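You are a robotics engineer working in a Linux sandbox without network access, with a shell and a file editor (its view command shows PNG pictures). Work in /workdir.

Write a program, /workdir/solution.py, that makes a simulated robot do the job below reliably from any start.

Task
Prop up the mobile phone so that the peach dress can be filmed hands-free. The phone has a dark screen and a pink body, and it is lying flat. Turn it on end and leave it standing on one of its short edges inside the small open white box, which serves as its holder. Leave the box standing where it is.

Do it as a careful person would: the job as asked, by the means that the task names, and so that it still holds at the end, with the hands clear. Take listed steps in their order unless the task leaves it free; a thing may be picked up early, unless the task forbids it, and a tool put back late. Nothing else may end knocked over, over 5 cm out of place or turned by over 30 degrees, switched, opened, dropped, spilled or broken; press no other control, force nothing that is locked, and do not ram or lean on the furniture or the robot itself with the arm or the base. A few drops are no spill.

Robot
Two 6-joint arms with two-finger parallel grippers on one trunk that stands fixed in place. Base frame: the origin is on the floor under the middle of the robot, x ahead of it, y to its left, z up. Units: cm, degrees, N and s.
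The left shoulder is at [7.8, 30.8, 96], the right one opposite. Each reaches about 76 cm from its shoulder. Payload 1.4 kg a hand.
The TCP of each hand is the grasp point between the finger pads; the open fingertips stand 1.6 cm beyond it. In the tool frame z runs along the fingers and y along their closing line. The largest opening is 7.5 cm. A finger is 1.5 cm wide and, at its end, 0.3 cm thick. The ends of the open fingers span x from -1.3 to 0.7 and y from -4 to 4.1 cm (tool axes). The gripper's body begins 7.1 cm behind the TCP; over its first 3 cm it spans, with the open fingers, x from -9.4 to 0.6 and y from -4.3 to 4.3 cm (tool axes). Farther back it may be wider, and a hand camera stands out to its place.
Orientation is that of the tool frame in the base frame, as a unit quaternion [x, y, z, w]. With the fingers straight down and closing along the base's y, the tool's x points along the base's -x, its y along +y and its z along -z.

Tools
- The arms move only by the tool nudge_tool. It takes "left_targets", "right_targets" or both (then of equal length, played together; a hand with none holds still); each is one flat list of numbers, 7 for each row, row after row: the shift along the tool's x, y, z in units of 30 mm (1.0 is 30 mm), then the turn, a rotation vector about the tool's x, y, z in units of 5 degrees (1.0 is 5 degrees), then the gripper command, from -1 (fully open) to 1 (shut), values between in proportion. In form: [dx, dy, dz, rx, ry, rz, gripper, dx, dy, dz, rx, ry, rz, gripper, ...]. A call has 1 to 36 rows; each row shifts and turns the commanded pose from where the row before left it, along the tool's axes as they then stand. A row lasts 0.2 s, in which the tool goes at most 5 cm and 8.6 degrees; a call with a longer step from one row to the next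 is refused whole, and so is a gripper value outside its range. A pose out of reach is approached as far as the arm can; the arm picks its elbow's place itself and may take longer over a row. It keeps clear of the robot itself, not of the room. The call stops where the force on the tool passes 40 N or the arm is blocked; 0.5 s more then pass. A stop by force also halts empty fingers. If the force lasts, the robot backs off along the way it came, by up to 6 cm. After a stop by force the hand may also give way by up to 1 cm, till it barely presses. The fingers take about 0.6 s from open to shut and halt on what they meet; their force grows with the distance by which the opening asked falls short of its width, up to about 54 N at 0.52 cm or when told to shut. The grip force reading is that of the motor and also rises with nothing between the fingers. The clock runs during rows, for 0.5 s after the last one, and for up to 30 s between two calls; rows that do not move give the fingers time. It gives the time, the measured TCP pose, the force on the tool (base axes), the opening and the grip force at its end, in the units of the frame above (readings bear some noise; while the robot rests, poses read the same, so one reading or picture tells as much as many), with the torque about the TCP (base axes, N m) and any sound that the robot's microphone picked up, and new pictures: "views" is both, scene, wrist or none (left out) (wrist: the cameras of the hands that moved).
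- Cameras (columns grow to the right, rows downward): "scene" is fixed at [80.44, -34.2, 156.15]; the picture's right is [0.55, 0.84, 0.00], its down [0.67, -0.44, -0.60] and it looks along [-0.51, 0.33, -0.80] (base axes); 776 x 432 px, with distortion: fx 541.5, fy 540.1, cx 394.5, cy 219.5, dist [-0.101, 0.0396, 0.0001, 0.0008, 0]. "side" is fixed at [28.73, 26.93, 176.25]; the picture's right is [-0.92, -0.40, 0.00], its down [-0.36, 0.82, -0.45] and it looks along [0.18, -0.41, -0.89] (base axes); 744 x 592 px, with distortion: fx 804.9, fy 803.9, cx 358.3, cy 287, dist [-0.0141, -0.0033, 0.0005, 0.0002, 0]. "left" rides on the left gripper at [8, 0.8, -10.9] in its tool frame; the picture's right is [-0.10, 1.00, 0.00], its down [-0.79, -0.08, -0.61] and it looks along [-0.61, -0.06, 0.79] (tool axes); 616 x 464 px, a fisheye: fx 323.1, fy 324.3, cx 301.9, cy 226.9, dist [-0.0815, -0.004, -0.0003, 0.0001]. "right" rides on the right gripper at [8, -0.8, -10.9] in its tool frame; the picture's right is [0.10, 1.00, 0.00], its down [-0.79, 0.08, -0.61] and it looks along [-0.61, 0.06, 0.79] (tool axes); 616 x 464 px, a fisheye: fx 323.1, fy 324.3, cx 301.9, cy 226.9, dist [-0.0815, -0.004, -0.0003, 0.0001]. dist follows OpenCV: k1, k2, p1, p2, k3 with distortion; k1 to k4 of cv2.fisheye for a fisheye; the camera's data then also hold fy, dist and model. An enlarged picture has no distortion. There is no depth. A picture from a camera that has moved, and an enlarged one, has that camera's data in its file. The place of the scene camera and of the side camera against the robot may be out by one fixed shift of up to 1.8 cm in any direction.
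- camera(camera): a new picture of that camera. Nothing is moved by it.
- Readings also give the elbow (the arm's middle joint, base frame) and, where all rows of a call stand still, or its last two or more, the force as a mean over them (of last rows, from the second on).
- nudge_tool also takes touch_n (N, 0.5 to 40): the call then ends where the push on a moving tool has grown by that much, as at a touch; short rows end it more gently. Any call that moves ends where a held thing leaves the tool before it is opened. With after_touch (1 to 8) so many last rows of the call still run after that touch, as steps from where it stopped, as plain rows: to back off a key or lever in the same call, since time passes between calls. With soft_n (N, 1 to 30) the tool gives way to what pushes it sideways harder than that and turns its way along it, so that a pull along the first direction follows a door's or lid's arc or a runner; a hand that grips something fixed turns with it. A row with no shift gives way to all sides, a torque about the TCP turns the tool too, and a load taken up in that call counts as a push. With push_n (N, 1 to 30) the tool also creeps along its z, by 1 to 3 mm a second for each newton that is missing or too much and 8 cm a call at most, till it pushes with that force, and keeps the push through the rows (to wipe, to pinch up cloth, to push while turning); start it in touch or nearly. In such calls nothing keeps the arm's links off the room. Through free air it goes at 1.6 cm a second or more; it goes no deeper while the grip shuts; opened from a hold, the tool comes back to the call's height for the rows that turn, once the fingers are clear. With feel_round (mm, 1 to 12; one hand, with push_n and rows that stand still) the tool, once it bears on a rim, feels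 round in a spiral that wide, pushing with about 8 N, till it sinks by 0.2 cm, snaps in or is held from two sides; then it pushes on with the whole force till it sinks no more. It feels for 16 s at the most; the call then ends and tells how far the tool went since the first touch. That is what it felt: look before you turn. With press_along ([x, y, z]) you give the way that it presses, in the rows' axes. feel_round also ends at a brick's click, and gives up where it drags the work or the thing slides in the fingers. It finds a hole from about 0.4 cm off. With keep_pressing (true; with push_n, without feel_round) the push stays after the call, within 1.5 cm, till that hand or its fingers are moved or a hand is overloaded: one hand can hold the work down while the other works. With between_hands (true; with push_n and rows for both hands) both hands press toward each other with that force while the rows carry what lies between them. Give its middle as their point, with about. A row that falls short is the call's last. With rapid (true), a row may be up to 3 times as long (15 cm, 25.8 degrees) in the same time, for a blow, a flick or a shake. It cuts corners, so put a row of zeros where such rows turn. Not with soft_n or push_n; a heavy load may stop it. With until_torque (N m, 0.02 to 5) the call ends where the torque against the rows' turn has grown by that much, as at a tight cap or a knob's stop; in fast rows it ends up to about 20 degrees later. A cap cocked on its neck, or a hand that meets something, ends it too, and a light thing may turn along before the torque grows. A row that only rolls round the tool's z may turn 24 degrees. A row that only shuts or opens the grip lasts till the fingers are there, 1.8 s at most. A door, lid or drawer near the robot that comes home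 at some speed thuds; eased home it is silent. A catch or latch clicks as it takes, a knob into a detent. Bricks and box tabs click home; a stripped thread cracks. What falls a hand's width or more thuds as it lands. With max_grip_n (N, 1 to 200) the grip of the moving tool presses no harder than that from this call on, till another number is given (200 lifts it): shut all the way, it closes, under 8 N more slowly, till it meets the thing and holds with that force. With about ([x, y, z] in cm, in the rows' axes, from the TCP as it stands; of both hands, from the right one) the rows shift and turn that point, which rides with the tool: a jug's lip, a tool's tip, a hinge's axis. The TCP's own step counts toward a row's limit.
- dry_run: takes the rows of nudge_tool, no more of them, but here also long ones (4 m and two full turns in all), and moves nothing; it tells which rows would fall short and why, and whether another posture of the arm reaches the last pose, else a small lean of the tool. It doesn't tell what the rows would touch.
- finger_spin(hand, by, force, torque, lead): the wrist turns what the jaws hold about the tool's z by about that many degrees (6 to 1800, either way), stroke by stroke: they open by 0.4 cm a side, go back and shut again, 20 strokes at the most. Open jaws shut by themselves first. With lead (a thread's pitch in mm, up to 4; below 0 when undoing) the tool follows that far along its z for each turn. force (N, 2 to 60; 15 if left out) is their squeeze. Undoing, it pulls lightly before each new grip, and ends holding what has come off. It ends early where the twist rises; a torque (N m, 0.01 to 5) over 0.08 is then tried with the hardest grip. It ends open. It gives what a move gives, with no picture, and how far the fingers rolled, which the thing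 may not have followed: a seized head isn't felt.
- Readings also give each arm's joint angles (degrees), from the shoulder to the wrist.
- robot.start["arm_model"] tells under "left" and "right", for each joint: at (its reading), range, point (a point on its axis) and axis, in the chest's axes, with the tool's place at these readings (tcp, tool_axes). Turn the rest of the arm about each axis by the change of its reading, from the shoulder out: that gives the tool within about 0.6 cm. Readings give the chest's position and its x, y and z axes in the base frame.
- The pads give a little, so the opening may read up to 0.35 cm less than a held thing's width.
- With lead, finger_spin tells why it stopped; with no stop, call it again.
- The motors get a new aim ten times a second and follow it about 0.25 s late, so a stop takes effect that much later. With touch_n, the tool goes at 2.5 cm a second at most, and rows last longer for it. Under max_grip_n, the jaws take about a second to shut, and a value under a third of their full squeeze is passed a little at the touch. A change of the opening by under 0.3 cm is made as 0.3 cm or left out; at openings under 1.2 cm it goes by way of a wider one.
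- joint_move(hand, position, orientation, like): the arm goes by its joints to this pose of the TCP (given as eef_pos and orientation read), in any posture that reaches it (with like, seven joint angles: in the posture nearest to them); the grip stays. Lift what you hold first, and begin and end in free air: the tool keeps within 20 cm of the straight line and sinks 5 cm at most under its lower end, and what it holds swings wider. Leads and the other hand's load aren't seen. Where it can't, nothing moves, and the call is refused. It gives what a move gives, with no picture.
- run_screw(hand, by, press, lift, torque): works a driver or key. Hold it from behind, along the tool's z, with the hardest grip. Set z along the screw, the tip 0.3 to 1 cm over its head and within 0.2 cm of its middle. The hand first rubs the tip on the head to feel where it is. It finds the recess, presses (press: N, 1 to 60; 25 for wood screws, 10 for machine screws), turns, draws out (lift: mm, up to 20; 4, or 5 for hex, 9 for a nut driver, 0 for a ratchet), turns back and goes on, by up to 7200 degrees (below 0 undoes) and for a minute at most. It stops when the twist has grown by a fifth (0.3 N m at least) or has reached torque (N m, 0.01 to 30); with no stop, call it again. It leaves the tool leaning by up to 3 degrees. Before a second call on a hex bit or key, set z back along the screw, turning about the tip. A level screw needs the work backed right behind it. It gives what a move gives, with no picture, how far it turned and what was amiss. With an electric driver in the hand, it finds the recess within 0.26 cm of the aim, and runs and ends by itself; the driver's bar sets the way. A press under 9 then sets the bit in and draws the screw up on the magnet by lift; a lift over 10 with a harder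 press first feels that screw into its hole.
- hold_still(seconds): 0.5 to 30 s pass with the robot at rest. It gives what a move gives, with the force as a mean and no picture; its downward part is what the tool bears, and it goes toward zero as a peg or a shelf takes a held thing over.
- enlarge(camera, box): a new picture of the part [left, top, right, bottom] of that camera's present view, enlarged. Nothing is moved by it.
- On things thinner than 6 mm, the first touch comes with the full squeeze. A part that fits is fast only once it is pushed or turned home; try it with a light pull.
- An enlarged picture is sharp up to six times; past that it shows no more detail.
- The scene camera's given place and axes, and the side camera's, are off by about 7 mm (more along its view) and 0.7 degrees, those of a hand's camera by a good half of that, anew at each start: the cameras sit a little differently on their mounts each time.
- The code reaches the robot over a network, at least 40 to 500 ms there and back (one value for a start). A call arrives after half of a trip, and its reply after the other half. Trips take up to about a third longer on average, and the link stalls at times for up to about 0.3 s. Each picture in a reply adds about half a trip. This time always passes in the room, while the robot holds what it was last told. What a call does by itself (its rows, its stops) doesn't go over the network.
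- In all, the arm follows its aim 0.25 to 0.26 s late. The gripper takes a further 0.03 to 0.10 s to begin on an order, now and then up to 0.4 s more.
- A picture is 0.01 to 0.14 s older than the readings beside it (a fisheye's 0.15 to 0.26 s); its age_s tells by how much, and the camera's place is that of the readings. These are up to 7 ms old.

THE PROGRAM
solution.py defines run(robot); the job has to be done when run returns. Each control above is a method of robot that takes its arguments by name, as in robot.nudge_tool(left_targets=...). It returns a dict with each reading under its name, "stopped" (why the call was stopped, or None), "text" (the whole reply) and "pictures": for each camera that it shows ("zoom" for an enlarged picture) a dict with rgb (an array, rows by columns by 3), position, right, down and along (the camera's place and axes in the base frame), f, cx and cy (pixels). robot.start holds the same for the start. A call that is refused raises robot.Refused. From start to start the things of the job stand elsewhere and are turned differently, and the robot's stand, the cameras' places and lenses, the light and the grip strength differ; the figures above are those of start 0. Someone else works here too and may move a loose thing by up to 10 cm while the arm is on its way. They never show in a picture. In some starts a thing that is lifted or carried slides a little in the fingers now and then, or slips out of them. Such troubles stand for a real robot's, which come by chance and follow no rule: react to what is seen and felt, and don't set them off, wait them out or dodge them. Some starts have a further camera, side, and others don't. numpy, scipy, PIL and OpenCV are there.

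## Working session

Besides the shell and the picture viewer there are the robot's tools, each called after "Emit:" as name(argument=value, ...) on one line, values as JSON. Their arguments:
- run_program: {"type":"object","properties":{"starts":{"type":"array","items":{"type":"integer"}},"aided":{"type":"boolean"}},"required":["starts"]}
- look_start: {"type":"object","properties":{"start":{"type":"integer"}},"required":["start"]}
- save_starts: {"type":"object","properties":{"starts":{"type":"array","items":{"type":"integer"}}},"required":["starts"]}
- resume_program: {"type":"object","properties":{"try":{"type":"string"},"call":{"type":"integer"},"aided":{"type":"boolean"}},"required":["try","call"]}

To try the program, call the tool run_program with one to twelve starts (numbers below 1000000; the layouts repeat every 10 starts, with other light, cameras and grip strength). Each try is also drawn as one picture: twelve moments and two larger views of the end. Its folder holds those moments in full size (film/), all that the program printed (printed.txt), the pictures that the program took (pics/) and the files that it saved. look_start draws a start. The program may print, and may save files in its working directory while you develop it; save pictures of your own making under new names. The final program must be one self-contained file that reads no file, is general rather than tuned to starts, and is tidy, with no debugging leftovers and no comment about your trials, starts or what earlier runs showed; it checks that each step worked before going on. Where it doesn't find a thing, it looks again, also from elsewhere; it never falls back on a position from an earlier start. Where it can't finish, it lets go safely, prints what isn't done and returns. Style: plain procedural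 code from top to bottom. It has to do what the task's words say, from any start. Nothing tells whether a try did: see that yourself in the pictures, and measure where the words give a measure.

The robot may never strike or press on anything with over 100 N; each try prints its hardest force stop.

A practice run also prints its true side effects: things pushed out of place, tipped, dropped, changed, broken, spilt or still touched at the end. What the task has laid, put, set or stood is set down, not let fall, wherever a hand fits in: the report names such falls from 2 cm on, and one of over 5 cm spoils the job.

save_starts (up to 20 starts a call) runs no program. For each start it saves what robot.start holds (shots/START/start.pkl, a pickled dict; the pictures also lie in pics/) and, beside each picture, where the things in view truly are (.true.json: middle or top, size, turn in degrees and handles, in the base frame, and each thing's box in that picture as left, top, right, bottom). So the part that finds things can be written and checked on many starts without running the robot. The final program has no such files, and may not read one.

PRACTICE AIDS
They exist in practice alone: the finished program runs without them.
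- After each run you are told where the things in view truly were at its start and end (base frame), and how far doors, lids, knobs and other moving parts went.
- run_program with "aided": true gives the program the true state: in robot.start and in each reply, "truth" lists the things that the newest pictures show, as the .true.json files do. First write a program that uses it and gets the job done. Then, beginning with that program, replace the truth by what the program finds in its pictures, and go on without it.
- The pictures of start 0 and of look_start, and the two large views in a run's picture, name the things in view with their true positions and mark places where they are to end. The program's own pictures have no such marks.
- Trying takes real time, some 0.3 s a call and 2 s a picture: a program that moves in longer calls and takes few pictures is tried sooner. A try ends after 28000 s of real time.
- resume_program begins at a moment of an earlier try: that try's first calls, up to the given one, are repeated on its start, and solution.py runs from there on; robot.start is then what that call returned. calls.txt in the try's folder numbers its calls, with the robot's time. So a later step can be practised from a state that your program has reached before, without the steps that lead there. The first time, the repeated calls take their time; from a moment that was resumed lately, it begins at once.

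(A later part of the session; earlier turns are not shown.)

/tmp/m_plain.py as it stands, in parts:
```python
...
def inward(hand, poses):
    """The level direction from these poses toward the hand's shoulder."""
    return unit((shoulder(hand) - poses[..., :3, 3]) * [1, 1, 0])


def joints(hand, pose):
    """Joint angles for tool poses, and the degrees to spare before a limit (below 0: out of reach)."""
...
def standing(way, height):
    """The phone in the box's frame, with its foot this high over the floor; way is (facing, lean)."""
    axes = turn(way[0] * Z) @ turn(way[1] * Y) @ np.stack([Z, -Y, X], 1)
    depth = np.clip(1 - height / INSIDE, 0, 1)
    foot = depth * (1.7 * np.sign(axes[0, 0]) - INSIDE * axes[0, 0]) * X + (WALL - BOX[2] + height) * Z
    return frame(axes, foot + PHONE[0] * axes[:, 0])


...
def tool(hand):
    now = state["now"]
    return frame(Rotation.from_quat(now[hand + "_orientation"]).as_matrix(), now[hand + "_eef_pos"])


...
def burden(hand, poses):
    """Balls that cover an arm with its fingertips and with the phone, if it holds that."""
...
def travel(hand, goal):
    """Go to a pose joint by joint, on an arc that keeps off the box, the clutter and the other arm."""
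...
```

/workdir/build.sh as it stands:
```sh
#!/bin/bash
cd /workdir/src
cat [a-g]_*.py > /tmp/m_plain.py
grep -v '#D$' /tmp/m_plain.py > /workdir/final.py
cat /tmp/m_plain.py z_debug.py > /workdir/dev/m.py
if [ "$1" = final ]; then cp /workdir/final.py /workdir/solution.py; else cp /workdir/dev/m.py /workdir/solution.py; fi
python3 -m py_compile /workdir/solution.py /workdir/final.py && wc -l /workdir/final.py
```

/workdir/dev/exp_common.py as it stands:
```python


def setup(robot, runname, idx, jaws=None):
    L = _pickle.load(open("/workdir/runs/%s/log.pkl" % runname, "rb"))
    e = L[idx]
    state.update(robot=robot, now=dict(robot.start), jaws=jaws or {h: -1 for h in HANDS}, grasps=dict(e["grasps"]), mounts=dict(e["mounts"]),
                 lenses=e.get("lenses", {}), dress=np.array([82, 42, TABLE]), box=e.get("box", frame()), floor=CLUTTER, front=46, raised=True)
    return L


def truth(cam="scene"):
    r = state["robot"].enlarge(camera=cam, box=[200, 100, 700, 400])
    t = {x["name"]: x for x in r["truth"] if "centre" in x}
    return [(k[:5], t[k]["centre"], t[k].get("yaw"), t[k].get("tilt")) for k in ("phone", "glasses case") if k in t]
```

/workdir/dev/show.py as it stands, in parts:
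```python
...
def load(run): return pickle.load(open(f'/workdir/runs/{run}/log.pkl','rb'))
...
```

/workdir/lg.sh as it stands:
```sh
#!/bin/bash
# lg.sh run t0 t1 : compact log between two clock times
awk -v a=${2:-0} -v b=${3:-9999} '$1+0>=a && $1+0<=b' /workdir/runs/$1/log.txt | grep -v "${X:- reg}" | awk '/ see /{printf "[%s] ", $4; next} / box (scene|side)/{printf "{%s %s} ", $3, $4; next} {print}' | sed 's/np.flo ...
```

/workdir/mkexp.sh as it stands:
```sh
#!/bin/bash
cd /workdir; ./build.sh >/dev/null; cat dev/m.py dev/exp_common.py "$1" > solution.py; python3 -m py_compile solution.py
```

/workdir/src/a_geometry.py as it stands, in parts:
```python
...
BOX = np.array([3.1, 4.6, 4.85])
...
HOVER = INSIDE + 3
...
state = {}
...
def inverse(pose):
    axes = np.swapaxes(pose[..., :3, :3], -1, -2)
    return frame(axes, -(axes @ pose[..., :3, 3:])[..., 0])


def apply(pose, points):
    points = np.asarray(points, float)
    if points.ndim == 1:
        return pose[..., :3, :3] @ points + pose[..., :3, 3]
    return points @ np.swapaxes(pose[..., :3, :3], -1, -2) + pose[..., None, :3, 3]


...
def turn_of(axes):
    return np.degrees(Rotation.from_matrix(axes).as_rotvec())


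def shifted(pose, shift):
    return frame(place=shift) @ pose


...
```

Emit:
run_program(starts=[33,34,35,36,37,38,39,40,41,42,24,31], aided=true)

```text
start 33: the program ran to its end; ended at 137 s after 91 calls; force stops 0; side effects: none; picture: runs/017_start33/film.png
truly, at the start (base frame, cm): phone middle [54.0, 11.0, 84.6], turned -90.0 degrees; small gift box top [52.6, -9.2, 80.3], turned -81.0 degrees; small gift box middle [52.6, -9.2, 84.8], turned -81.0 degrees; record key middle [54.0, 5.2, 85.2], slid to -0.0 (shut 0.0, open 0.2); glasses case lid middle [54.0, 11.0, 83.5], turned to -0.0 degrees (shut 0.0, open 105.0); tape dispenser middle [52.0, -36.0, 83.6], turned -90.0 degrees; glasses case middle [54.0, 11.0, 81.0], turned -90.0 degrees; third bench drawer middle [60.8, -6.3, 67.3], slid to -0.0 (shut 0.0, open 34.0); polish dauber middle [72.0, -13.0, 83.7], turned -90.0 degrees
truly, at the end (base frame, cm): phone middle [53.3, -10.0, 87.8], turned -87.0 degrees; small gift box top [52.6, -9.2, 80.3], turned -81.0 degrees; tape dispenser middle [52.0, -36.0, 83.6], turned -90.0 degrees; glasses case lid middle [54.1, 11.0, 83.5], turned to -0.0 degrees (shut 0.0, open 105.0); small gift box middle [52.6, -9.2, 84.8], turned -81.0 degrees; glasses case middle [54.1, 11.0, 81.0], turned -89.0 degrees; record key middle [53.2, -9.4, 82.0], slid to -0.0 (shut 0.0, open 0.2)
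truly, parts that move: record key slides from 0 (shut) to 2 (open) mm: -0 at the start, -0 to -0 on the way, -0 at the end; glasses case lid turns from 0 (shut) to 105 (open) degrees: -0 at the start, -0 to -0 on the way, -0 at the end; third bench drawer slides from 0 (shut) to 340 (open) mm: -0 at the start, -0 to -0 on the way, -0 at the end; second bench drawer slides from 0 (shut) to 340 (open) mm: 0 at the start, 0 to 0 on the way, 0 at the end
The phone stands in the box.

start 34: the program ran to its end; ended at 140 s after 90 calls; force stops 0; side effects: none; picture: runs/017_start34/film.png
truly, at the start (base frame, cm): phone middle [59.0, 11.0, 84.6], turned -90.0 degrees; small gift box top [52.8, -6.4, 80.3], turned 109.0 degrees; small gift box middle [52.8, -6.4, 84.8], turned 109.0 degrees; glasses case lid middle [59.0, 11.0, 83.5], turned to -0.0 degrees (shut 0.0, open 105.0); record key middle [59.0, 5.2, 85.2], slid to -0.0 (shut 0.0, open 0.2); glasses case middle [59.0, 11.0, 81.0], turned -90.0 degrees; tape dispenser middle [57.0, -36.0, 83.6], turned -90.0 degrees
truly, at the end (base frame, cm): phone middle [53.0, -5.2, 87.8], turned -82.0 degrees; small gift box top [52.8, -6.4, 80.3], turned 109.0 degrees; tape dispenser middle [57.0, -36.0, 83.6], turned -90.0 degrees; small gift box middle [52.8, -6.4, 84.8], turned 109.0 degrees; glasses case lid middle [58.8, 11.3, 83.5], turned to -0.0 degrees (shut 0.0, open 105.0)
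truly, parts that move: glasses case lid turns from 0 (shut) to 105 (open) degrees: -0 at the start, -0 to -0 on the way, -0 at the end; record key slides from 0 (shut) to 2 (open) mm: -0 at the start, -0 to -0 on the way, -0 at the end; third bench drawer slides from 0 (shut) to 340 (open) mm: -0 at the start, -0 to -0 on the way, -0 at the end; second bench drawer slides from 0 (shut) to 340 (open) mm: 0 at the start, 0 to 0 on the way, 0 at the end
The phone stands in the box.

start 35: the program ran to its end; ended at 112 s after 88 calls; force stops 0; side effects: none; picture: runs/017_start35/film.png
truly, at the start (base frame, cm): phone middle [54.0, 11.0, 84.6], turned -90.0 degrees; small gift box top [47.6, -2.8, 80.3], turned 105.0 degrees; small gift box middle [47.6, -2.8, 84.8], turned 105.0 degrees; glasses case lid middle [54.0, 11.0, 83.5], turned to -0.0 degrees (shut 0.0, open 105.0); record key middle [54.0, 5.2, 85.2], slid to -0.0 (shut 0.0, open 0.2); glasses case middle [54.0, 11.0, 81.0], turned -90.0 degrees; tape dispenser middle [52.0, -36.0, 83.6], turned -90.0 degrees
truly, at the end (base frame, cm): phone middle [48.6, -4.0, 87.8], turned 106.0 degrees; small gift box top [47.6, -2.8, 80.3], turned 105.0 degrees; tape dispenser middle [52.0, -36.0, 83.6], turned -90.0 degrees; glasses case lid middle [54.6, 11.0, 83.5], turned to -0.0 degrees (shut 0.0, open 105.0); glasses case middle [54.6, 11.0, 81.0], turned -88.0 degrees; small gift box middle [47.6, -2.8, 84.8], turned 105.0 degrees
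truly, parts that move: glasses case lid turns from 0 (shut) to 105 (open) degrees: -0 at the start, -0 to -0 on the way, -0 at the end; record key slides from 0 (shut) to 2 (open) mm: -0 at the start, -0 to -0 on the way, -0 at the end; second bench drawer slides from 0 (shut) to 340 (open) mm: 0 at the start, 0 to 0 on the way, 0 at the end; third bench drawer slides from 0 (shut) to 340 (open) mm: -0 at the start, -0 to -0 on the way, -0 at the end
The phone stands in the box.

start 36: the program ran to its end; ended at 182 s after 115 calls; force stops 0; side effects: none; picture: runs/017_start36/film.png
truly, at the start (base frame, cm): phone middle [54.0, 1.0, 84.6], turned -90.0 degrees; small gift box top [49.1, -30.4, 80.3], turned 26.0 degrees; small gift box middle [49.1, -30.4, 84.8], turned 26.0 degrees; record key middle [54.0, -4.8, 85.2], slid to -0.0 (shut 0.0, open 0.2); tape dispenser middle [52.0, -46.0, 83.6], turned -90.0 degrees; glasses case lid middle [54.0, 1.0, 83.5], turned to -0.0 degrees (shut 0.0, open 105.0); glasses case middle [54.0, 1.0, 81.0], turned -90.0 degrees; polish dauber middle [72.0, -23.0, 83.7], turned -90.0 degrees; second bench drawer middle [60.8, 34.2, 67.3], slid to 0.0 (shut 0.0, open 34.0)
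truly, at the end (base frame, cm): phone middle [48.5, -30.8, 87.8], turned 26.0 degrees; small gift box top [49.1, -30.4, 80.3], turned 26.0 degrees; small gift box middle [49.1, -30.4, 84.8], turned 26.0 degrees; tape dispenser middle [52.0, -46.0, 83.6], turned -90.0 degrees
truly, parts that move: record key slides from 0 (shut) to 2 (open) mm: -0 at the start, -0 to -0 on the way, -0 at the end; glasses case lid turns from 0 (shut) to 105 (open) degrees: -0 at the start, -0 to -0 on the way, -0 at the end; second bench drawer slides from 0 (shut) to 340 (open) mm: 0 at the start, 0 to 0 on the way, 0 at the end; third bench drawer slides from 0 (shut) to 340 (open) mm: -0 at the start, -0 to -0 on the way, -0 at the end
failed at 36
The phone stands in the box.

start 37: the program ran to its end; ended at 188 s after 124 calls; force stops 0; side effects: none; picture: runs/017_start37/film.png
truly, at the start (base frame, cm): phone middle [49.0, 6.0, 84.6], turned -90.0 degrees; small gift box top [48.8, -18.8, 80.3], turned 75.0 degrees; small gift box middle [48.8, -18.8, 84.8], turned 75.0 degrees; record key middle [49.0, 0.2, 85.2], slid to -0.0 (shut 0.0, open 0.2); glasses case lid middle [49.0, 6.0, 83.5], turned to -0.0 degrees (shut 0.0, open 105.0); glasses case middle [49.0, 6.0, 81.0], turned -90.0 degrees; tape dispenser middle [47.0, -41.0, 83.6], turned -90.0 degrees; polish dauber middle [67.0, -18.0, 83.7], turned -90.0 degrees; second bench drawer middle [55.8, 39.2, 67.3], slid to 0.0 (shut 0.0, open 34.0); polish lid middle [68.0, -9.0, 81.5], turned -90.0 degrees; third bench drawer middle [55.8, -11.3, 67.3], slid to -0.0 (shut 0.0, open 34.0); polish tin middle [68.0, -9.0, 80.8], turned -90.0 degrees
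truly, at the end (base frame, cm): phone middle [49.1, -19.6, 87.8], turned 86.0 degrees; small gift box top [48.8, -18.8, 80.3], turned 75.0 degrees; tape dispenser middle [47.0, -41.0, 83.6], turned -90.0 degrees; small gift box middle [48.8, -18.8, 84.8], turned 75.0 degrees; glasses case lid middle [49.6, 6.1, 83.5], turned to -0.0 degrees (shut 0.0, open 105.0); glasses case middle [49.6, 6.1, 81.0], turned -88.0 degrees; second bench drawer middle [55.8, 39.2, 67.3], slid to 0.0 (shut 0.0, open 34.0)
truly, parts that move: record key slides from 0 (shut) to 2 (open) mm: -0 at the start, -0 to -0 on the way, -0 at the end; glasses case lid turns from 0 (shut) to 105 (open) degrees: -0 at the start, -0 to -0 on the way, -0 at the end; second bench drawer slides from 0 (shut) to 340 (open) mm: 0 at the start, 0 to 0 on the way, 0 at the end; third bench drawer slides from 0 (shut) to 340 (open) mm: -0 at the start, -0 to -0 on the way, -0 at the end
failed at 62
The phone stands in the box.

start 38: the program ran to its end; ended at 133 s after 86 calls; force stops 0; side effects: none; picture: runs/017_start38/film.png
truly, at the start (base frame, cm): phone middle [54.0, 6.0, 84.6], turned -90.0 degrees; small gift box top [46.2, -22.1, 80.3], turned -3.0 degrees; small gift box middle [46.2, -22.1, 84.8], turned -3.0 degrees; record key middle [54.0, 0.2, 85.2], slid to -0.0 (shut 0.0, open 0.2); glasses case lid middle [54.0, 6.0, 83.5], turned to -0.0 degrees (shut 0.0, open 105.0); tape dispenser middle [52.0, -41.0, 83.6], turned -90.0 degrees; glasses case middle [54.0, 6.0, 81.0], turned -90.0 degrees
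truly, at the end (base frame, cm): phone middle [44.7, -21.8, 87.8], turned -15.0 degrees; small gift box top [46.2, -22.1, 80.3], turned -4.0 degrees; small gift box middle [46.2, -22.1, 84.8], turned -4.0 degrees; tape dispenser middle [52.0, -41.0, 83.6], turned -90.0 degrees; glasses case lid middle [54.3, 6.2, 83.5], turned to -0.0 degrees (shut 0.0, open 105.0)
truly, parts that move: record key slides from 0 (shut) to 2 (open) mm: -0 at the start, -0 to -0 on the way, -0 at the end; glasses case lid turns from 0 (shut) to 105 (open) degrees: -0 at the start, -0 to -0 on the way, -0 at the end; second bench drawer slides from 0 (shut) to 340 (open) mm: 0 at the start, 0 to 0 on the way, 0 at the end; third bench drawer slides from 0 (shut) to 340 (open) mm: -0 at the start, -0 to -0 on the way, -0 at the end
The phone stands in the box.

start 39: the program ran to its end; ended at 135 s after 83 calls; force stops 0; side effects: none; picture: runs/017_start39/film.png
truly, at the start (base frame, cm): phone middle [49.0, 1.0, 84.6], turned -90.0 degrees; small gift box top [48.0, -16.5, 80.3], turned 113.0 degrees; small gift box middle [48.0, -16.5, 84.8], turned 113.0 degrees; record key middle [49.0, -4.8, 85.2], slid to -0.0 (shut 0.0, open 0.2); glasses case lid middle [49.0, 1.0, 83.5], turned to -0.0 degrees (shut 0.0, open 105.0); glasses case middle [49.0, 1.0, 81.0], turned -90.0 degrees; tape dispenser middle [47.0, -46.0, 83.6], turned -90.0 degrees; third bench drawer middle [55.8, -16.3, 67.3], slid to -0.0 (shut 0.0, open 34.0); polish dauber middle [67.0, -23.0, 83.7], turned -90.0 degrees; polish lid middle [68.0, -14.0, 81.5], turned -90.0 degrees; polish tin middle [68.0, -14.0, 80.8], turned -90.0 degrees
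truly, at the end (base frame, cm): phone middle [48.0, -15.5, 87.8], turned -84.0 degrees; tape dispenser middle [47.0, -46.0, 83.6], turned -90.0 degrees; small gift box middle [48.0, -16.5, 84.8], turned 113.0 degrees; second bench drawer middle [55.8, 34.2, 67.3], slid to 0.0 (shut 0.0, open 34.0)
truly, parts that move: record key slides from 0 (shut) to 2 (open) mm: -0 at the start, -0 to -0 on the way, -0 at the end; glasses case lid turns from 0 (shut) to 105 (open) degrees: -0 at the start, -0 to -0 on the way, 0 at the end; third bench drawer slides from 0 (shut) to 340 (open) mm: -0 at the start, -0 to -0 on the way, -0 at the end; second bench drawer slides from 0 (shut) to 340 (open) mm: 0 at the start, 0 to 0 on the way, 0 at the end
The phone stands in the box.

start 40: the program ran to its end; ended at 193 s after 109 calls; force stops 0; side effects: none; picture: runs/017_start40/film.png
truly, at the start (base frame, cm): phone middle [54.0, 6.0, 84.6], turned -90.0 degrees; small gift box top [44.9, -25.6, 80.3], turned -177.0 degrees; small gift box middle [44.9, -25.6, 84.8], turned -177.0 degrees; tape dispenser middle [52.0, -41.0, 83.6], turned -90.0 degrees; record key middle [54.0, 0.2, 85.2], slid to -0.0 (shut 0.0, open 0.2); glasses case lid middle [54.0, 6.0, 83.5], turned to -0.0 degrees (shut 0.0, open 105.0); glasses case middle [54.0, 6.0, 81.0], turned -90.0 degrees; polish dauber middle [72.0, -18.0, 83.7], turned -90.0 degrees; third bench drawer middle [60.8, -11.3, 67.3], slid to -0.0 (shut 0.0, open 34.0)
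truly, at the end (base frame, cm): phone middle [43.7, -26.4, 87.8], turned 13.0 degrees; small gift box top [44.9, -25.7, 80.3], turned -176.0 degrees; small gift box middle [44.9, -25.7, 84.8], turned -176.0 degrees; tape dispenser middle [52.0, -41.0, 83.6], turned -90.0 degrees; glasses case lid middle [54.2, 6.0, 83.5], turned to -0.0 degrees (shut 0.0, open 105.0)
truly, parts that move: record key slides from 0 (shut) to 2 (open) mm: -0 at the start, -0 to -0 on the way, -0 at the end; glasses case lid turns from 0 (shut) to 105 (open) degrees: -0 at the start, -0 to -0 on the way, -0 at the end; third bench drawer slides from 0 (shut) to 340 (open) mm: -0 at the start, -0 to -0 on the way, -0 at the end; second bench drawer slides from 0 (shut) to 340 (open) mm: 0 at the start, 0 to 0 on the way, 0 at the end
failed at 118
The phone stands in the box.

start 41: the program ran to its end; ended at 127 s after 89 calls; force stops 0; side effects: none; picture: runs/017_start41/film.png
truly, at the start (base frame, cm): phone middle [49.0, 1.0, 84.6], turned -90.0 degrees; small gift box top [40.9, -21.1, 80.3], turned 166.0 degrees; small gift box middle [40.9, -21.1, 84.8], turned 166.0 degrees; glasses case lid middle [49.0, 1.0, 83.5], turned to -0.0 degrees (shut 0.0, open 105.0); record key middle [49.0, -4.8, 85.2], slid to -0.0 (shut 0.0, open 0.2); glasses case middle [49.0, 1.0, 81.0], turned -90.0 degrees; tape dispenser middle [47.0, -46.0, 83.6], turned -90.0 degrees; polish dauber middle [67.0, -23.0, 83.7], turned -90.0 degrees; third bench drawer middle [55.8, -16.3, 67.3], slid to -0.0 (shut 0.0, open 34.0); polish lid middle [68.0, -14.0, 81.5], turned -90.0 degrees; polish tin middle [68.0, -14.0, 80.8], turned -90.0 degrees
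truly, at the end (base frame, cm): phone middle [39.0, -20.6, 87.8], turned -15.0 degrees; small gift box top [40.9, -21.1, 80.3], turned 166.0 degrees; small gift box middle [40.9, -21.1, 84.8], turned 166.0 degrees; tape dispenser middle [47.0, -46.0, 83.6], turned -90.0 degrees; second bench drawer middle [55.8, 34.2, 67.3], slid to 0.0 (shut 0.0, open 34.0)
truly, parts that move: glasses case lid turns from 0 (shut) to 105 (open) degrees: -0 at the start, -0 to -0 on the way, -0 at the end; record key slides from 0 (shut) to 2 (open) mm: -0 at the start, -0 to -0 on the way, -0 at the end; third bench drawer slides from 0 (shut) to 340 (open) mm: -0 at the start, -0 to -0 on the way, -0 at the end; second bench drawer slides from 0 (shut) to 340 (open) mm: 0 at the start, 0 to 0 on the way, 0 at the end
The phone stands in the box.

start 42: the program ran to its end; ended at 111 s after 88 calls; force stops 0; side effects: none; picture: runs/017_start42/film.png
truly, at the start (base frame, cm): phone middle [54.0, 6.0, 84.6], turned -90.0 degrees; small gift box top [44.9, -18.2, 80.3], turned -76.0 degrees; small gift box middle [44.9, -18.2, 84.8], turned -76.0 degrees; record key middle [54.0, 0.2, 85.2], slid to -0.0 (shut 0.0, open 0.2); glasses case lid middle [54.0, 6.0, 83.5], turned to -0.0 degrees (shut 0.0, open 105.0); tape dispenser middle [52.0, -41.0, 83.6], turned -90.0 degrees; glasses case middle [54.0, 6.0, 81.0], turned -90.0 degrees
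truly, at the end (base frame, cm): phone middle [45.8, -18.9, 87.8], turned -144.0 degrees; small gift box top [44.9, -18.2, 80.3], turned -76.0 degrees; small gift box middle [44.9, -18.2, 84.8], turned -76.0 degrees; tape dispenser middle [52.0, -41.0, 83.6], turned -90.0 degrees; record key middle [45.6, -18.4, 82.0], slid to -0.0 (shut 0.0, open 0.2); glasses case lid middle [54.6, 6.1, 83.5], turned to -0.0 degrees (shut 0.0, open 105.0)
truly, parts that move: record key slides from 0 (shut) to 2 (open) mm: -0 at the start, -0 to -0 on the way, -0 at the end; glasses case lid turns from 0 (shut) to 105 (open) degrees: -0 at the start, -0 to -0 on the way, -0 at the end; second bench drawer slides from 0 (shut) to 340 (open) mm: 0 at the start, 0 to 0 on the way, 0 at the end; third bench drawer slides from 0 (shut) to 340 (open) mm: -0 at the start, -0 to -0 on the way, -0 at the end
The phone stands in the box.

start 24: the program ran to its end; ended at 150 s after 90 calls; force stops 0; side effects: none; picture: runs/017_start24/film.png
truly, at the start (base frame, cm): phone middle [59.0, 11.0, 84.6], turned -90.0 degrees; small gift box top [52.8, -6.4, 80.3], turned 109.0 degrees; small gift box middle [52.8, -6.4, 84.8], turned 109.0 degrees; record key middle [59.0, 5.2, 85.2], slid to -0.0 (shut 0.0, open 0.2); tape dispenser middle [57.0, -36.0, 83.6], turned -90.0 degrees; glasses case lid middle [59.0, 11.0, 83.5], turned to -0.0 degrees (shut 0.0, open 105.0); glasses case middle [59.0, 11.0, 81.0], turned -90.0 degrees
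truly, at the end (base frame, cm): phone middle [53.1, -7.5, 87.8], turned -77.0 degrees; small gift box top [53.0, -8.6, 80.3], turned 112.0 degrees; tape dispenser middle [57.0, -36.0, 83.6], turned -90.0 degrees; small gift box middle [53.0, -8.6, 84.8], turned 112.0 degrees; glasses case lid middle [59.2, 11.5, 83.5], turned to -0.0 degrees (shut 0.0, open 105.0)
truly, parts that move: record key slides from 0 (shut) to 2 (open) mm: -0 at the start, -0 to -0 on the way, -0 at the end; glasses case lid turns from 0 (shut) to 105 (open) degrees: -0 at the start, -0 to -0 on the way, -0 at the end; second bench drawer slides from 0 (shut) to 340 (open) mm: 0 at the start, 0 to 0 on the way, 0 at the end; third bench drawer slides from 0 (shut) to 340 (open) mm: -0 at the start, -0 to -0 on the way, -0 at the end
The phone stands in the box.

start 31: the program ran to its end; ended at 126 s after 83 calls; force stops 0; side effects: none; picture: runs/017_start31/film.png
truly, at the start (base frame, cm): phone middle [49.0, 1.0, 84.6], turned -90.0 degrees; small gift box top [40.9, -21.1, 80.3], turned 166.0 degrees; small gift box middle [40.9, -21.1, 84.8], turned 166.0 degrees; record key middle [49.0, -4.8, 85.2], slid to -0.0 (shut 0.0, open 0.2); glasses case lid middle [49.0, 1.0, 83.5], turned to -0.0 degrees (shut 0.0, open 105.0); tape dispenser middle [47.0, -46.0, 83.6], turned -90.0 degrees; glasses case middle [49.0, 1.0, 81.0], turned -90.0 degrees; polish dauber middle [67.0, -23.0, 83.7], turned -90.0 degrees; third bench drawer middle [55.8, -16.3, 67.3], slid to -0.0 (shut 0.0, open 34.0); polish lid middle [68.0, -14.0, 81.5], turned -90.0 degrees; polish tin middle [68.0, -14.0, 80.8], turned -90.0 degrees; second bench drawer middle [55.8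, 34.2, 67.3], slid to 0.0 (shut 0.0, open 34.0)
truly, at the end (base frame, cm): phone middle [39.0, -20.5, 87.8], turned -15.0 degrees; small gift box top [40.9, -21.1, 80.3], turned 166.0 degrees; small gift box middle [40.9, -21.1, 84.8], turned 166.0 degrees; record key middle [39.2, -20.6, 81.9], slid to -0.0 (shut 0.0, open 0.2); tape dispenser middle [47.0, -46.0, 83.6], turned -90.0 degrees; second bench drawer middle [55.8, 34.2, 67.3], slid to 0.0 (shut 0.0, open 34.0)
truly, parts that move: record key slides from 0 (shut) to 2 (open) mm: -0 at the start, -0 to -0 on the way, -0 at the end; glasses case lid turns from 0 (shut) to 105 (open) degrees: -0 at the start, -0 to -0 on the way, -0 at the end; third bench drawer slides from 0 (shut) to 340 (open) mm: -0 at the start, -0 to -0 on the way, -0 at the end; second bench drawer slides from 0 (shut) to 340 (open) mm: 0 at the start, 0 to 0 on the way, 0 at the end
The phone stands in the box.
```

```bash
cd /workdir && grep -H "stopped\|still\|FAILED" runs/017_*/log.txt | sed 's/runs.017_//; s/.log.txt//' | cut -c1-170; echo; X=' reg\|still' W=200 ./lg.sh 017_start24 80 200
```

```text
start34: 82.0 stopped left , approached as far as the arm can: row 8 (row 8: the arm can't take that pose from this posture; short by 0.5 cm and 0.0 degrees)
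start36: 36.5 stopped left stopped in row 16 (left hand): the held thing left the tool; the commanded pose is now the measured one
start36: 36.5 FAILED the phone could not be picked up
start37: 62.1 stopped left stopped in row 12 (left hand): the held thing left the tool; the commanded pose is now the measured one
start37: 62.1 FAILED the phone could not be picked up
start37:137.5 stopped left , approached as far as the arm can: row 11 (row 11: joint 4 at its end (1 is at the shoulder); short by 0.7 cm and 0.0 degrees)
start39: 76.5 stopped left , approached as far as the arm can: row 13 (row 13: joint 4 at its end (1 is at the shoulder); short by 0.5 cm and 0.0 degrees)
start40:117.8 stopped right , approached as far as the arm can: row 13 (row 13: joint 4 at its end (1 is at the shoulder); short by 0.8 cm and 0.0 degrees)
start40:117.8 FAILED the phone could not be lowered into the box

 84.5 TRUE phone [50.2, 10.9, 92.8] -16.0 8
{scene 0.70} {side 0.78} 84.5 put 3.7 (180, -4)
 84.5 travel left 3.0 0 0 16
 92.1 travel right -0.3 3 6 25
 98.2 TRUE phone [49.1, -7.2, 101.1] -142.0 88
 98.2 TRUE small gift box [53.0, -8.6, 84.8] 112.0 0
 98.2 box left 0.68 [50.98 -7.35 82. ] [ 5.99 2.15 110.72] [-1.37 -1.51 -2.85]
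 98.2 rel 0.45 centre [ 2.76 3.16 16.43] true [ 2.72 3. 16.3 ] tilt 88 foot [2.58 3.71 9.05] up [ 0.02 -0.07 1. ] moved [ 2.57 -0.69 -1.55] [ 4.13 -2.04 -1.46]
 98.2 height 13.6 miss [2.58 3.71 0. ] 5.0 [-4.0, -1.8, -4.0]
103.8 TRUE phone [53.0, -8.2, 98.7] -82.0 87
103.8 rel 0.51 centre [ 0.32 -0.08 13.93] true [ 0.37 -0.15 13.9 ] tilt 87 foot [-0.02 0.01 6.54] up [ 0.05 -0.01 1. ] moved [-0.21 0.02 -0.2 ] [-0.01 -0.87 -2.84]
103.8 height 11.1 miss [0.02 0.01 0. ] 4.0 [-0.9, 0.6, -0.7]
108.1 TRUE phone [52.9, -8.1, 97.8] -80.0 85
108.1 rel 0.48 centre [ 0.53 0. 13.05] true [ 0.5 0.09 13. ] tilt 85 foot [0. 0.12 5.67] up [ 0.07 -0.02 1. ] moved [ 0.08 0.03 -0.03] [ 0.1 -0.24 -0.1 ]
108.1 height 10.2 miss [0. 0.12 0. ] 0.9 [1.8, 2.3, -0.4]
112.5 TRUE phone [52.9, -8.1, 95.0] -63.0 86
112.5 rel 0.42 centre [ 0.45 -0.04 10.21] true [ 0.5 -0.09 10.2 ] tilt 86 foot [-0.11 -0.15 2.83] up [0.08 0.01 1. ] moved [-0.21 -0.07 -0.01] [-0.45 0.63 -0.29]
112.5 height 7.4 miss [0.33 0.15 0. ] 0.9 [1.3, -0.3, 0.4]
116.8 TRUE phone [53.0, -7.6, 91.9] -69.0 86
116.8 rel 0.39 centre [ 0.89 -0.34 7.05] true [ 0.93 -0.37 7. ] tilt 86 foot [ 0.34 -0.39 -0.33] up [0.07 0.01 1. ] moved [-0.17 -0.01 0. ] [ 0.05 -0.09 0.43]
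116.8 height 4.2 miss [0.23 0.39 0. ] 0.6 [-0.5, -0.2, 0.7]
120.8 TRUE phone [52.6, -7.3, 88.9] -75.0 86
120.8 rel 0.37 centre [ 1.39 -0.12 4.16] true [ 1.36 -0.12 4.1 ] tilt 86 foot [ 0.88 -0.09 -3.22] up [ 0.07 -0. 1. ] moved [-0.04 -0.03 0.05] [ 0.24 -0.05 0.26]
120.8 height 1.3 miss [0.01 0.09 0. ] 0.8 [-2.6, -1.9, -1.3]
124.6 TRUE phone [52.8, -7.0, 87.8] -64.0 86
124.6 rel 0.39 centre [ 1.77 -0.32 3.13] true [ 1.56 -0.41 3. ] tilt 86 foot [ 1.31 -0.37 -4.25] up [0.06 0.01 1. ] moved [ 0.14 -0.02 0.09] [ 0.15 -0.53 0.36]
124.6 height 0.3 miss [0.3 0.37 0. ] 0.6 [-0.3, -0.4, 0.9]
133.3 travel right 0.7 3 0 24
139.2 TRUE phone [53.1, -7.5, 87.8] -77.0 90
{scene 0.63} {side 0.75} 139.2 rel 0.55 centre [ 1.04 -0.45 3.03] true [ 0.98 -0.5 3. ] tilt 90 foot [ 1.1 -0.47 -4.37] up [-0.01 0. 1. ] moved [0. 0. 0.] [0. 0. 0.]
139.2 travel left 1.2 0 0 21
```

```bash
cd /workdir && X=' reg\|still' ./lg.sh 017_start36 10 37; echo; X=' reg\|still' ./lg.sh 017_start37 10 63; echo;  X=' reg\|still' W=120 ./lg.sh 017_start40 85 119
```

```text
 16.0 mount left 0.83 [ 0.17 0.04 -0.54] [ 0.38 -0.13 -0.26]
[0.46] 16.0 plan [-1. 0. 0.] [ 0.87 0. -0.5 ]
 16.0 roll ((2.0487629349458576), 12)
 16.0 tips [4.22 5.46 7.65] along -10.39 spare 49 [-3.1, 1.8, -0.5]
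[0.52] 20.6 tips [1.2 1.15 3.51] along 0.28 spare 29 [-1.0, 1.9, 0.2]
[0.44] 23.3 tips [ 1.19 -1.61 0.78] along 0.14 spare 31 [-2.1, 1.4, 1.4]
[0.44] 25.4 tips [ 0.02 -1.91 0.49] along 0.24 spare 26 [-6.2, 3.1, -0.5]
[0.39] 27.4 tips [ 0.1 -3.21 -0.95] along -0.14 spare 24 [-6.6, 3.1, 0.3]
[0.44] 30.1 tips [-0. -3.07 -1.49] along -0.06 spare 15 [-6.7, 2.8, -0.5]
 32.1 shut 7.28
 36.5 stopped left stopped in row 16 (left hand): the held thing left the tool; the commanded pose is now the measured one
 36.5 FAILED the phone could not be picked up
 36.5 travel left 0.0 0 0 26

 10.8 travel left 1.1 0 0 25
 16.7 mount left 0.84 [ 0.17 0.19 -0.25] [-0.12 -0.07 0.08]
[0.49] 16.7 plan [-1. 0. 0.] [ 0.94 0. -0.34]
 16.7 roll ((3.0), 0)
 16.7 tips [3.88 6.62 8.71] along -10.12 spare 46 [-0.9, 0.1, 1.2]
[0.53] 21.3 tips [1.03 0.98 3.31] along 0.06 spare 54 [0.0, 0.2, 1.2]
[0.49] 23.8 tips [ 1.13 -1.52 0.77] along 0.14 spare 58 [-0.4, -0.1, 1.4]
[0.51] 25.8 tips [ 0.02 -1.81 0.48] along 0.05 spare 53 [-5.9, 1.6, -0.3]
[0.46] 27.9 tips [ 0.1 -3.08 -0.83] along -0.04 spare 53 [-2.9, 0.9, 1.7]
 32.3 TRUE phone [49.3, 6.0, 85.1] -89.0 10
[0.48] 32.3 tips [-0.01 -3. -1.71] along -0.01 spare 20 [-5.3, 3.5, -1.9]
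 37.0 TRUE phone [49.3, 6.1, 84.6] -89.0 0
[0.50] 37.0 plan [-1. 0. 0.] [ 0.94 0. -0.34]
 37.0 roll ((3.0), 0)
 37.0 tips [3.67 6.06 8.22] along -8.85 spare 47 [3.2, -2.4, 1.9]
[0.54] 41.1 tips [0.54 1.94 4.41] along -0.57 spare 53 [-0.2, -0.2, 2.3]
[0.53] 43.4 tips [0.88 0.94 3.29] along 0.04 spare 53 [0.0, 0.3, 2.2]
[0.49] 45.9 tips [ 1. -1.51 0.81] along 0.13 spare 56 [0.5, 0.0, 2.7]
[0.50] 47.9 tips [ 0.1 -1.79 0.52] along 0.18 spare 53 [-5.0, 2.7, -0.8]
[0.49] 49.6 tips [ 0. -1.86 0.4 ] along 0.22 spare 51 [-5.0, 2.3, -0.1]
 51.6 TRUE phone [49.8, 6.1, 84.6] -88.0 0
 51.6 TRUE glasses case [49.7, 6.0, 81.0] -88.0 0
[0.47] 51.6 tips [ 0.19 -2.82 -0.54] along 0.13 spare 51 [-3.9, 1.6, 2.8]
[0.51] 56.3 tips [ 0.01 -1.96 -1.83] along -0.07 spare 19 [-6.6, 2.7, -1.4]
 58.0 shut 7.25
 62.1 stopped left stopped in row 12 (left hand): the held thing left the tool; the commanded pose is now the measured one
 62.1 FAILED the phone could not be picked up
 62.1 travel left 0.1 0 0 24

 87.1 travel right -0.7 6 0 44
 97.9 TRUE phone [41.4, -25.9, 101.7] 64.0 96
 97.9 box left 0.64 [ 44.67 -26.08 85.98] [ 0.53 -3.42 1.61] [-0.37 0.44 1.13]
 97.9 rel 0.24 centre [-3.52 -0.15 16.99] true [-3.51 -0.12 16.9 ] tilt 96 foot [-2.89 0.81 9.68] up [-0.09 -0.13 0.99] 
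 97.9 height 14.2 miss [2.89 0.81 0. ] 6.8 [2.9, 4.3, -0.2]
103.3 TRUE phone [43.8, -26.1, 99.0] 19.0 99
103.3 rel 0.34 centre [-1.24 -0.49 14.19] true [-1.12 -0.44 14.2 ] tilt 99 foot [ 0.02 -0.16 6.9 ] up [-0.17 -0.04 0.98]
103.3 height 11.5 miss [0.02 0.16 0. ] 1.2 [0.6, 0.5, -0.4]
108.1 TRUE phone [44.0, -26.1, 94.5] 15.0 98
108.1 rel 0.31 centre [-0.85 -0.46 9.73] true [-0.92 -0.45 9.7 ] tilt 98 foot [ 0.32 -0.23 2.43] up [-0.16 -0.03 0.99] m
108.1 height 7.0 miss [0.39 0.23 0. ] 1.2 [-0.7, 0.5, -0.5]
112.6 TRUE phone [43.6, -26.3, 91.1] 11.0 98
117.8 stopped right , approached as far as the arm can: row 13 (row 13: joint 4 at its end (1 is at the shoulder); short
117.8 FAILED the phone could not be lowered into the box
117.8 travel left 3.2 0 0 22
```

```bash
cd /workdir && grep -H " put \|meeting" runs/017_*/log.txt | sed 's/runs.017_//; s/.log.txt//' | cut -c1-100; X=' reg\|still\|rel\|TRUE' W=120 ./lg.sh 017_start40 112 200;  X=' reg\|still' W=100 ./lg.sh 017_start34 72 85; X=' reg\|still' W=100 ./lg.sh 017_start39 66 85; cd dev; python3 - <<'E'
from show import *
L=load('017_start40')
for e in L:
  if 95<e['clock']<175 and e['cam']=='left': t=e['tools']['right'];print('%.0f'%e['clock'],t[:3,3],t[:3,2],joints('right',t)[0].round())
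E
```

```text
start24: 47.4 meeting -0.2 [50.56 10.34 93.81] 60.0 -1.0
start24: 84.5 put 3.7 (180, -4)
start31: 36.5 meeting 1.7 [49.78  9.76 96.21] -30.0 1.0
start31: 72.9 put 3.9 (0, 4)
start33: 41.9 meeting 0.9 [47.21 20.15 96.76] -50.0 1.0
start33: 81.6 put 3.0 (0, -4)
start34: 43.5 meeting -0.3 [49.23  4.51 92.7 ] 60.0 -1.0
start34: 82.0 put 3.8 (180, -4)
start35: 36.6 meeting 0.1 [48.36  6.23 97.13] -60.0 1.0
start35: 69.2 put 2.6 (0, -4)
start36: 84.6 meeting 1.8 [50.93 -9.06 93.55] 40.0 1.0
start36:114.4 put 3.8 (180, 4)
start37:103.6 meeting 1.3 [46.5   7.86 96.29] -50.0 1.0
start37:137.5 put 3.2 (0, -4)
start38: 39.7 meeting 1.1 [52.27  7.8  97.42] -50.0 1.0
start38: 77.9 put 3.5 (-12, 4)
start39: 41.5 meeting 1.1 [44.47  9.29 93.66] 60.0 -1.0
start39: 76.5 put 4.0 (180, -4)
start40: 42.3 meeting -0.5 [53.21  9.76 92.94] 50.0 1.0
start40: 79.9 put 1.5 (192, 9)
start40:123.3 put 1.6 (192, 9)
start41: 39.9 meeting 1.8 [47.83 15.36 96.17] -30.0 1.0
start41: 76.3 put 3.6 (0, 4)
start42: 36.5 meeting 0.9 [47.37  4.35 97.45] -60.0 1.0
start42: 69.6 put 3.2 (0, -4)
117.8 stopped right , approached as far as the arm can: row 13 (row 13: joint 4 at its end (1 is at the shoulder); short
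117.8 FAILED the phone could not be lowered into the box
117.8 travel left 3.2 0 0 22
{scene 0.79} 123.3 put 1.6 (192, 9)
123.3 travel left 3.8 0 0 36
135.5 travel right -1.8 0 0 4
137.4 box left 0.63 [ 44.64 -26.74 86.39] [-0.61 -4.21 1.14] [-0.39 -0.18 1.54]
137.4 height 16.2 miss [2.83 0.15 0. ] 4.3 [2.8, 3.0, -0.1]
143.5 height 11.3 miss [0.23 0.4 0. ] 1.5 [-1.9, -0.5, -0.7]
147.7 height 10.8 miss [0.01 0.09 0. ] 0.3 [-0.5, 0.0, -0.7]
152.2 height 6.9 miss [0.3 0.1 0. ] 1.1 [-0.1, 0.0, 0.7]
156.4 height 3.2 miss [0.31 0.4 0. ] 1.7 [-3.3, -2.7, -1.6]
160.2 height 1.8 miss [0.25 0.12 0. ] 0.7 [-0.8, -0.4, -0.9]
164.1 height 0.3 miss [0.28 0.36 0. ] 0.7 [-0.9, 0.6, 1.7]
172.8 travel right -0.3 0 0 28
{scene 0.65} {side 0.75} 179.5 travel left 0.9 3 0 35
 77.9 taken 1.08 [-5.1, -6.4, 0.0]
 77.9 TRUE phone [49.0, 5.2, 94.6] -15.0 9
[0.34] 77.9 hold [6.12 0.03 0.28]
 82.0 stopped left , approached as far as the arm can: row 8 (row 8: the arm can't take that pose fr
 82.0 TRUE phone [48.8, 5.0, 92.3] -16.0 14
{scene 0.79} {side 0.66} 82.0 put 3.8 (180, -4)
 82.0 travel left -0.3 0 6 17
 71.4 taken 1.04 [-1.7, -2.0, 1.3]
[0.44] 71.4 hold [ 5.65 -0.4 -0.04]
 76.5 stopped left , approached as far as the arm can: row 13 (row 13: joint 4 at its end (1 is at t
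 76.5 TRUE phone [44.1, 9.7, 94.3] -16.0 25
{scene 0.78} {side 0.77} 76.5 put 4.0 (180, -4)
 76.5 travel left 0.0 0 0 21
 84.6 travel right -0.1 3 0 26
98 [ 40.6  -26.52 106.58] [ 0.31 -0.63 -0.71] [ 31.  16.  84.  84. 134. -69.]
98 [ 40.6  -26.52 106.58] [ 0.31 -0.63 -0.71] [ 31.  16.  84.  84. 134. -69.]
103 [ 42.49 -26.32 103.83] [ 0.35 -0.69 -0.63] [ 31.  20.  89.  76. 141. -66.]
108 [ 42.72 -26.22  99.32] [ 0.35 -0.7  -0.62] [ 31.  23.  96.  67. 141. -66.]
113 [ 42.32 -26.21  95.86] [ 0.32 -0.71 -0.62] [ 31.  26.  99.  62. 141. -64.]
137 [ 40.34 -26.91 108.58] [ 0.33 -0.67 -0.66] [ 31.  16.  83.  87. 138. -68.]
137 [ 40.34 -26.91 108.58] [ 0.33 -0.67 -0.66] [ 31.  16.  83.  87. 138. -68.]
144 [ 42.32 -26.02 103.63] [ 0.32 -0.69 -0.65] [ 31.  22.  86.  79. 139. -64.]
148 [ 42.49 -26.21 103.15] [ 0.31 -0.71 -0.63] [ 31.  23.  86.  79. 140. -63.]
152 [ 42.61 -26.23  99.23] [ 0.31 -0.71 -0.63] [ 31.  25.  93.  70. 140. -62.]
156 [ 42.28 -26.44  95.57] [ 0.31 -0.71 -0.63] [ 31.  27.  99.  63. 140. -64.]
160 [ 42.41 -26.23  94.13] [ 0.33 -0.7  -0.63] [ 31.  27. 102.  58. 140. -64.]
164 [ 42.24 -26.22  92.54] [ 0.34 -0.71 -0.62] [ 31.  28. 105.  54. 141. -64.]
```

```bash
cd /workdir && grep -n "" runs/017_start24/calls.txt | sed -n 48,60p; ls runs/017_start24/film
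```

```text
48:48 85.4 s camera
49:49 86.4 s enlarge
50:50 87.5 s enlarge
51:51 92.1 s nudge_tool
52:52 98.2 s nudge_tool
53:53 98.6 s enlarge
54:54 99.3 s enlarge
55:55 99.9 s enlarge
56:56 100.5 s enlarge
57:57 103.8 s nudge_tool
58:58 104.3 s enlarge
59:59 104.9 s enlarge
60:60 105.5 s enlarge
00_0s.png
01_6s.png
02_24s.png
03_36s.png
04_47s.png
05_67s.png
06_79s.png
07_92s.png
08_104s.png
09_117s.png
10_140s.png
11_150s.png
```

```bash
cd /workdir && grep " reg " runs/017_start40/log.txt | awk '{printf "%s:%s:%s ", $1,$3,$4}'; echo; for r in runs/017_*; do echo -n "${r#runs/017_} "; grep " reg " $r/log.txt | awk '{if(!($3 in m)||$4<m[$3])m[$3]=$4} END{for(k in m)printf "%s %s  ",k,m[k]}'; grep " rel " $r/log.txt | awk '{printf "%s ",$3}'; echo; done; cd dev; python3 - <<'E'
from show import *
L=load('017_start40')
print([(e['n'],e['cam'],round(e['clock'])) for e in L if 107<e['clock']<113])
L=load('017_start24')
print([(e['n'],e['cam'],round(e['clock'])) for e in L if 80<e['clock']<100])
E
```

```text
97.9:scene:0.77 97.9:side:0.42 97.9:left:0.63 103.3:scene:0.62 103.3:side:0.25 103.3:left:0.61 108.1:scene:0.63 108.1:side:0.14 108.1:left:0.58 112.6:scene:0.62 112.6:side:0.12 112.6:left:0.35 137.4:scene:0.77 137.4:side:0.44 137.4:left:0.62 143.5:scene:0.64 143.5:side:0.25 143.5:left:0.64 147.7:scene:0.63 147.7:side:0.25 147.7:left:0.61 152.2:scene:0.63 152.2:side:0.21 152.2:left:0.61 156.4:scene:0.62 156.4:side:0.09 156.4:left:0.59 160.2:scene:0.61 160.2:side:0.10 160.2:left:0.55 164.1:scene:0.64 164.1:side:0.21 164.1:left:0.51 179.5:scene:0.65 179.5:side:0.75 
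start24 side 0.22  left 0.54  scene 0.20  0.45 0.51 0.48 0.42 0.39 0.37 0.39 0.55 
start31 side 0.62  left 0.56  scene 0.62  0.41 0.43 0.40 0.36 0.35 0.32 0.45 
start33 side 0.57  left 0.51  scene 0.53  0.37 0.38 0.36 0.33 0.32 0.30 0.28 0.47 
start34 side 0.19  left 0.54  scene 0.72  0.38 0.46 0.43 0.32 0.33 0.32 0.49 
start35 side 0.47  left 0.49  scene 0.48  0.42 0.43 0.42 0.37 0.35 0.32 0.30 0.21 
start36 side 0.39  left 0.62  scene 0.61  0.10 0.37 0.34 0.33 0.32 0.30 0.32 0.41 
start37 side 0.60  left 0.58  scene 0.60  0.11 0.43 0.43 0.35 0.35 0.35 0.35 0.44 
start38 side 0.52  left 0.58  scene 0.61  0.41 0.41 0.36 0.35 0.35 0.35 0.37 
start39 side 0.27  left 0.59  scene 0.71  0.41 0.42 0.38 0.36 0.45 0.43 0.48 
start40 side 0.09  left 0.35  scene 0.61  0.24 0.34 0.31 0.25 0.37 0.37 0.35 0.29 0.31 0.27 0.50 
start41 side 0.29  left 0.51  scene 0.63  0.37 0.42 0.40 0.36 0.29 0.27 0.50 
start42 side 0.37  left 0.58  scene 0.60  0.39 0.44 0.39 0.35 0.32 0.29 0.46 
[(33, 'scene', 108), (34, 'side', 108), (35, 'left', 108), (36, 'scene', 113), (37, 'side', 113), (38, 'left', 113)]
[(25, 'scene', 84), (26, 'side', 84), (27, 'scene', 84), (28, 'side', 84), (29, 'left', 98), (30, 'scene', 98), (31, 'side', 98), (32, 'left', 98)]
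```

```bash
cd /workdir/dev && python3 show.py 4 330 017_start40:35,38 017_start24:25,26 && python3 - <<'E'
from show import *
L=load('017_start40')
for i in (35,38):
    f=L[i]['fits'][0];print(f['pose'][:3,3]-f['prior'][:3,3],turn_of(f['pose'][:3,:3]@f['prior'][:3,:3].T),L[i]['tools']['left'][:3,3],L[i]['tools']['left'][:3,2])
E
```

```text
[ 0.03 -0.09 -0.04] [-0.09  0.03 -0.09] [ 31.71   6.37 110.67] [ 0.34 -0.83 -0.45]
[ 0.05 -0.03 -0.  ] [ 0.04 -0.08  0.01] [ 31.71   6.39 110.65] [ 0.34 -0.83 -0.45]
```

View /workdir/v.png

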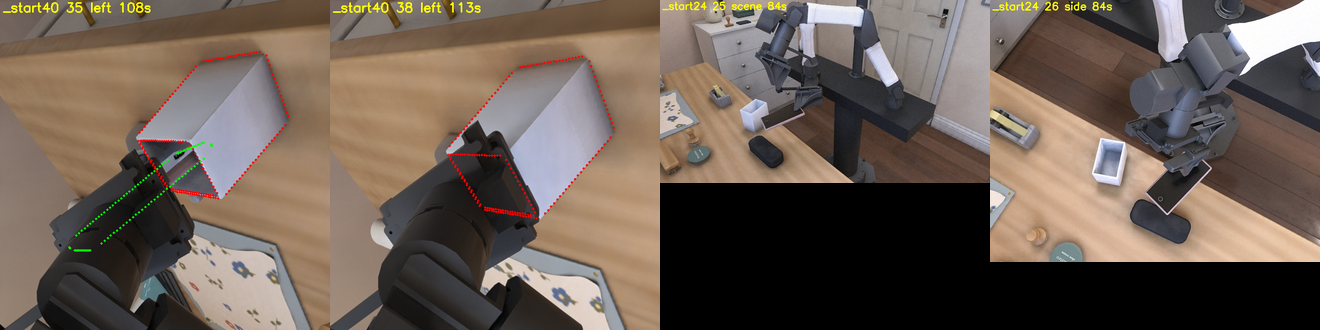

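```bash
cd /workdir && cat > /tmp/e1.py <<'E'

def _run(robot):
    L = setup(robot, "017_start24", 28, dict(left=-1, right=1))
    state["box"] = box = L[29]["box"]; state["front"] = 51
    h = "right"; n = state["now"]; grasp = state["grasps"][h]
    hover = box @ standing((180, -4), HOVER) @ grasp
    hover = shifted(hover, 3 * Z + 3 * inward(h, hover))
    def tr():
        r = state["robot"].enlarge(camera="scene", box=[200, 100, 700, 400])
        t = {x["name"]: x for x in r["truth"] if "centre" in x}
        return [(k[:5], t[k]["centre"], t[k].get("yaw"), t[k].get("tilt")) for k in ("phone", "small gift box") if k in t]
    print(box[:3, 3], tr(), (tool(h) @ inverse(grasp))[:3, 3])
    real = follow
    def slow(hand, poses, pace):
        for k in range(0, len(poses), 3):
            real(hand, poses[k:k + 3], pace)
            p = tool(h) @ inverse(grasp); b = burden(h, tool(h))
            d = np.linalg.norm(np.maximum(np.abs(apply(inverse(box), b[0])) - BOX, 0), axis=-1) - b[1]
            print(k, p[:3, 3], "foot", apply(p, -7.4 * X), d.argmin(), "%.1f" % d.min(), tr())
    globals()["follow"] = slow
    travel(h, hover)
E
./mkexp.sh /tmp/e1.py
```

```text
(no output)
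```

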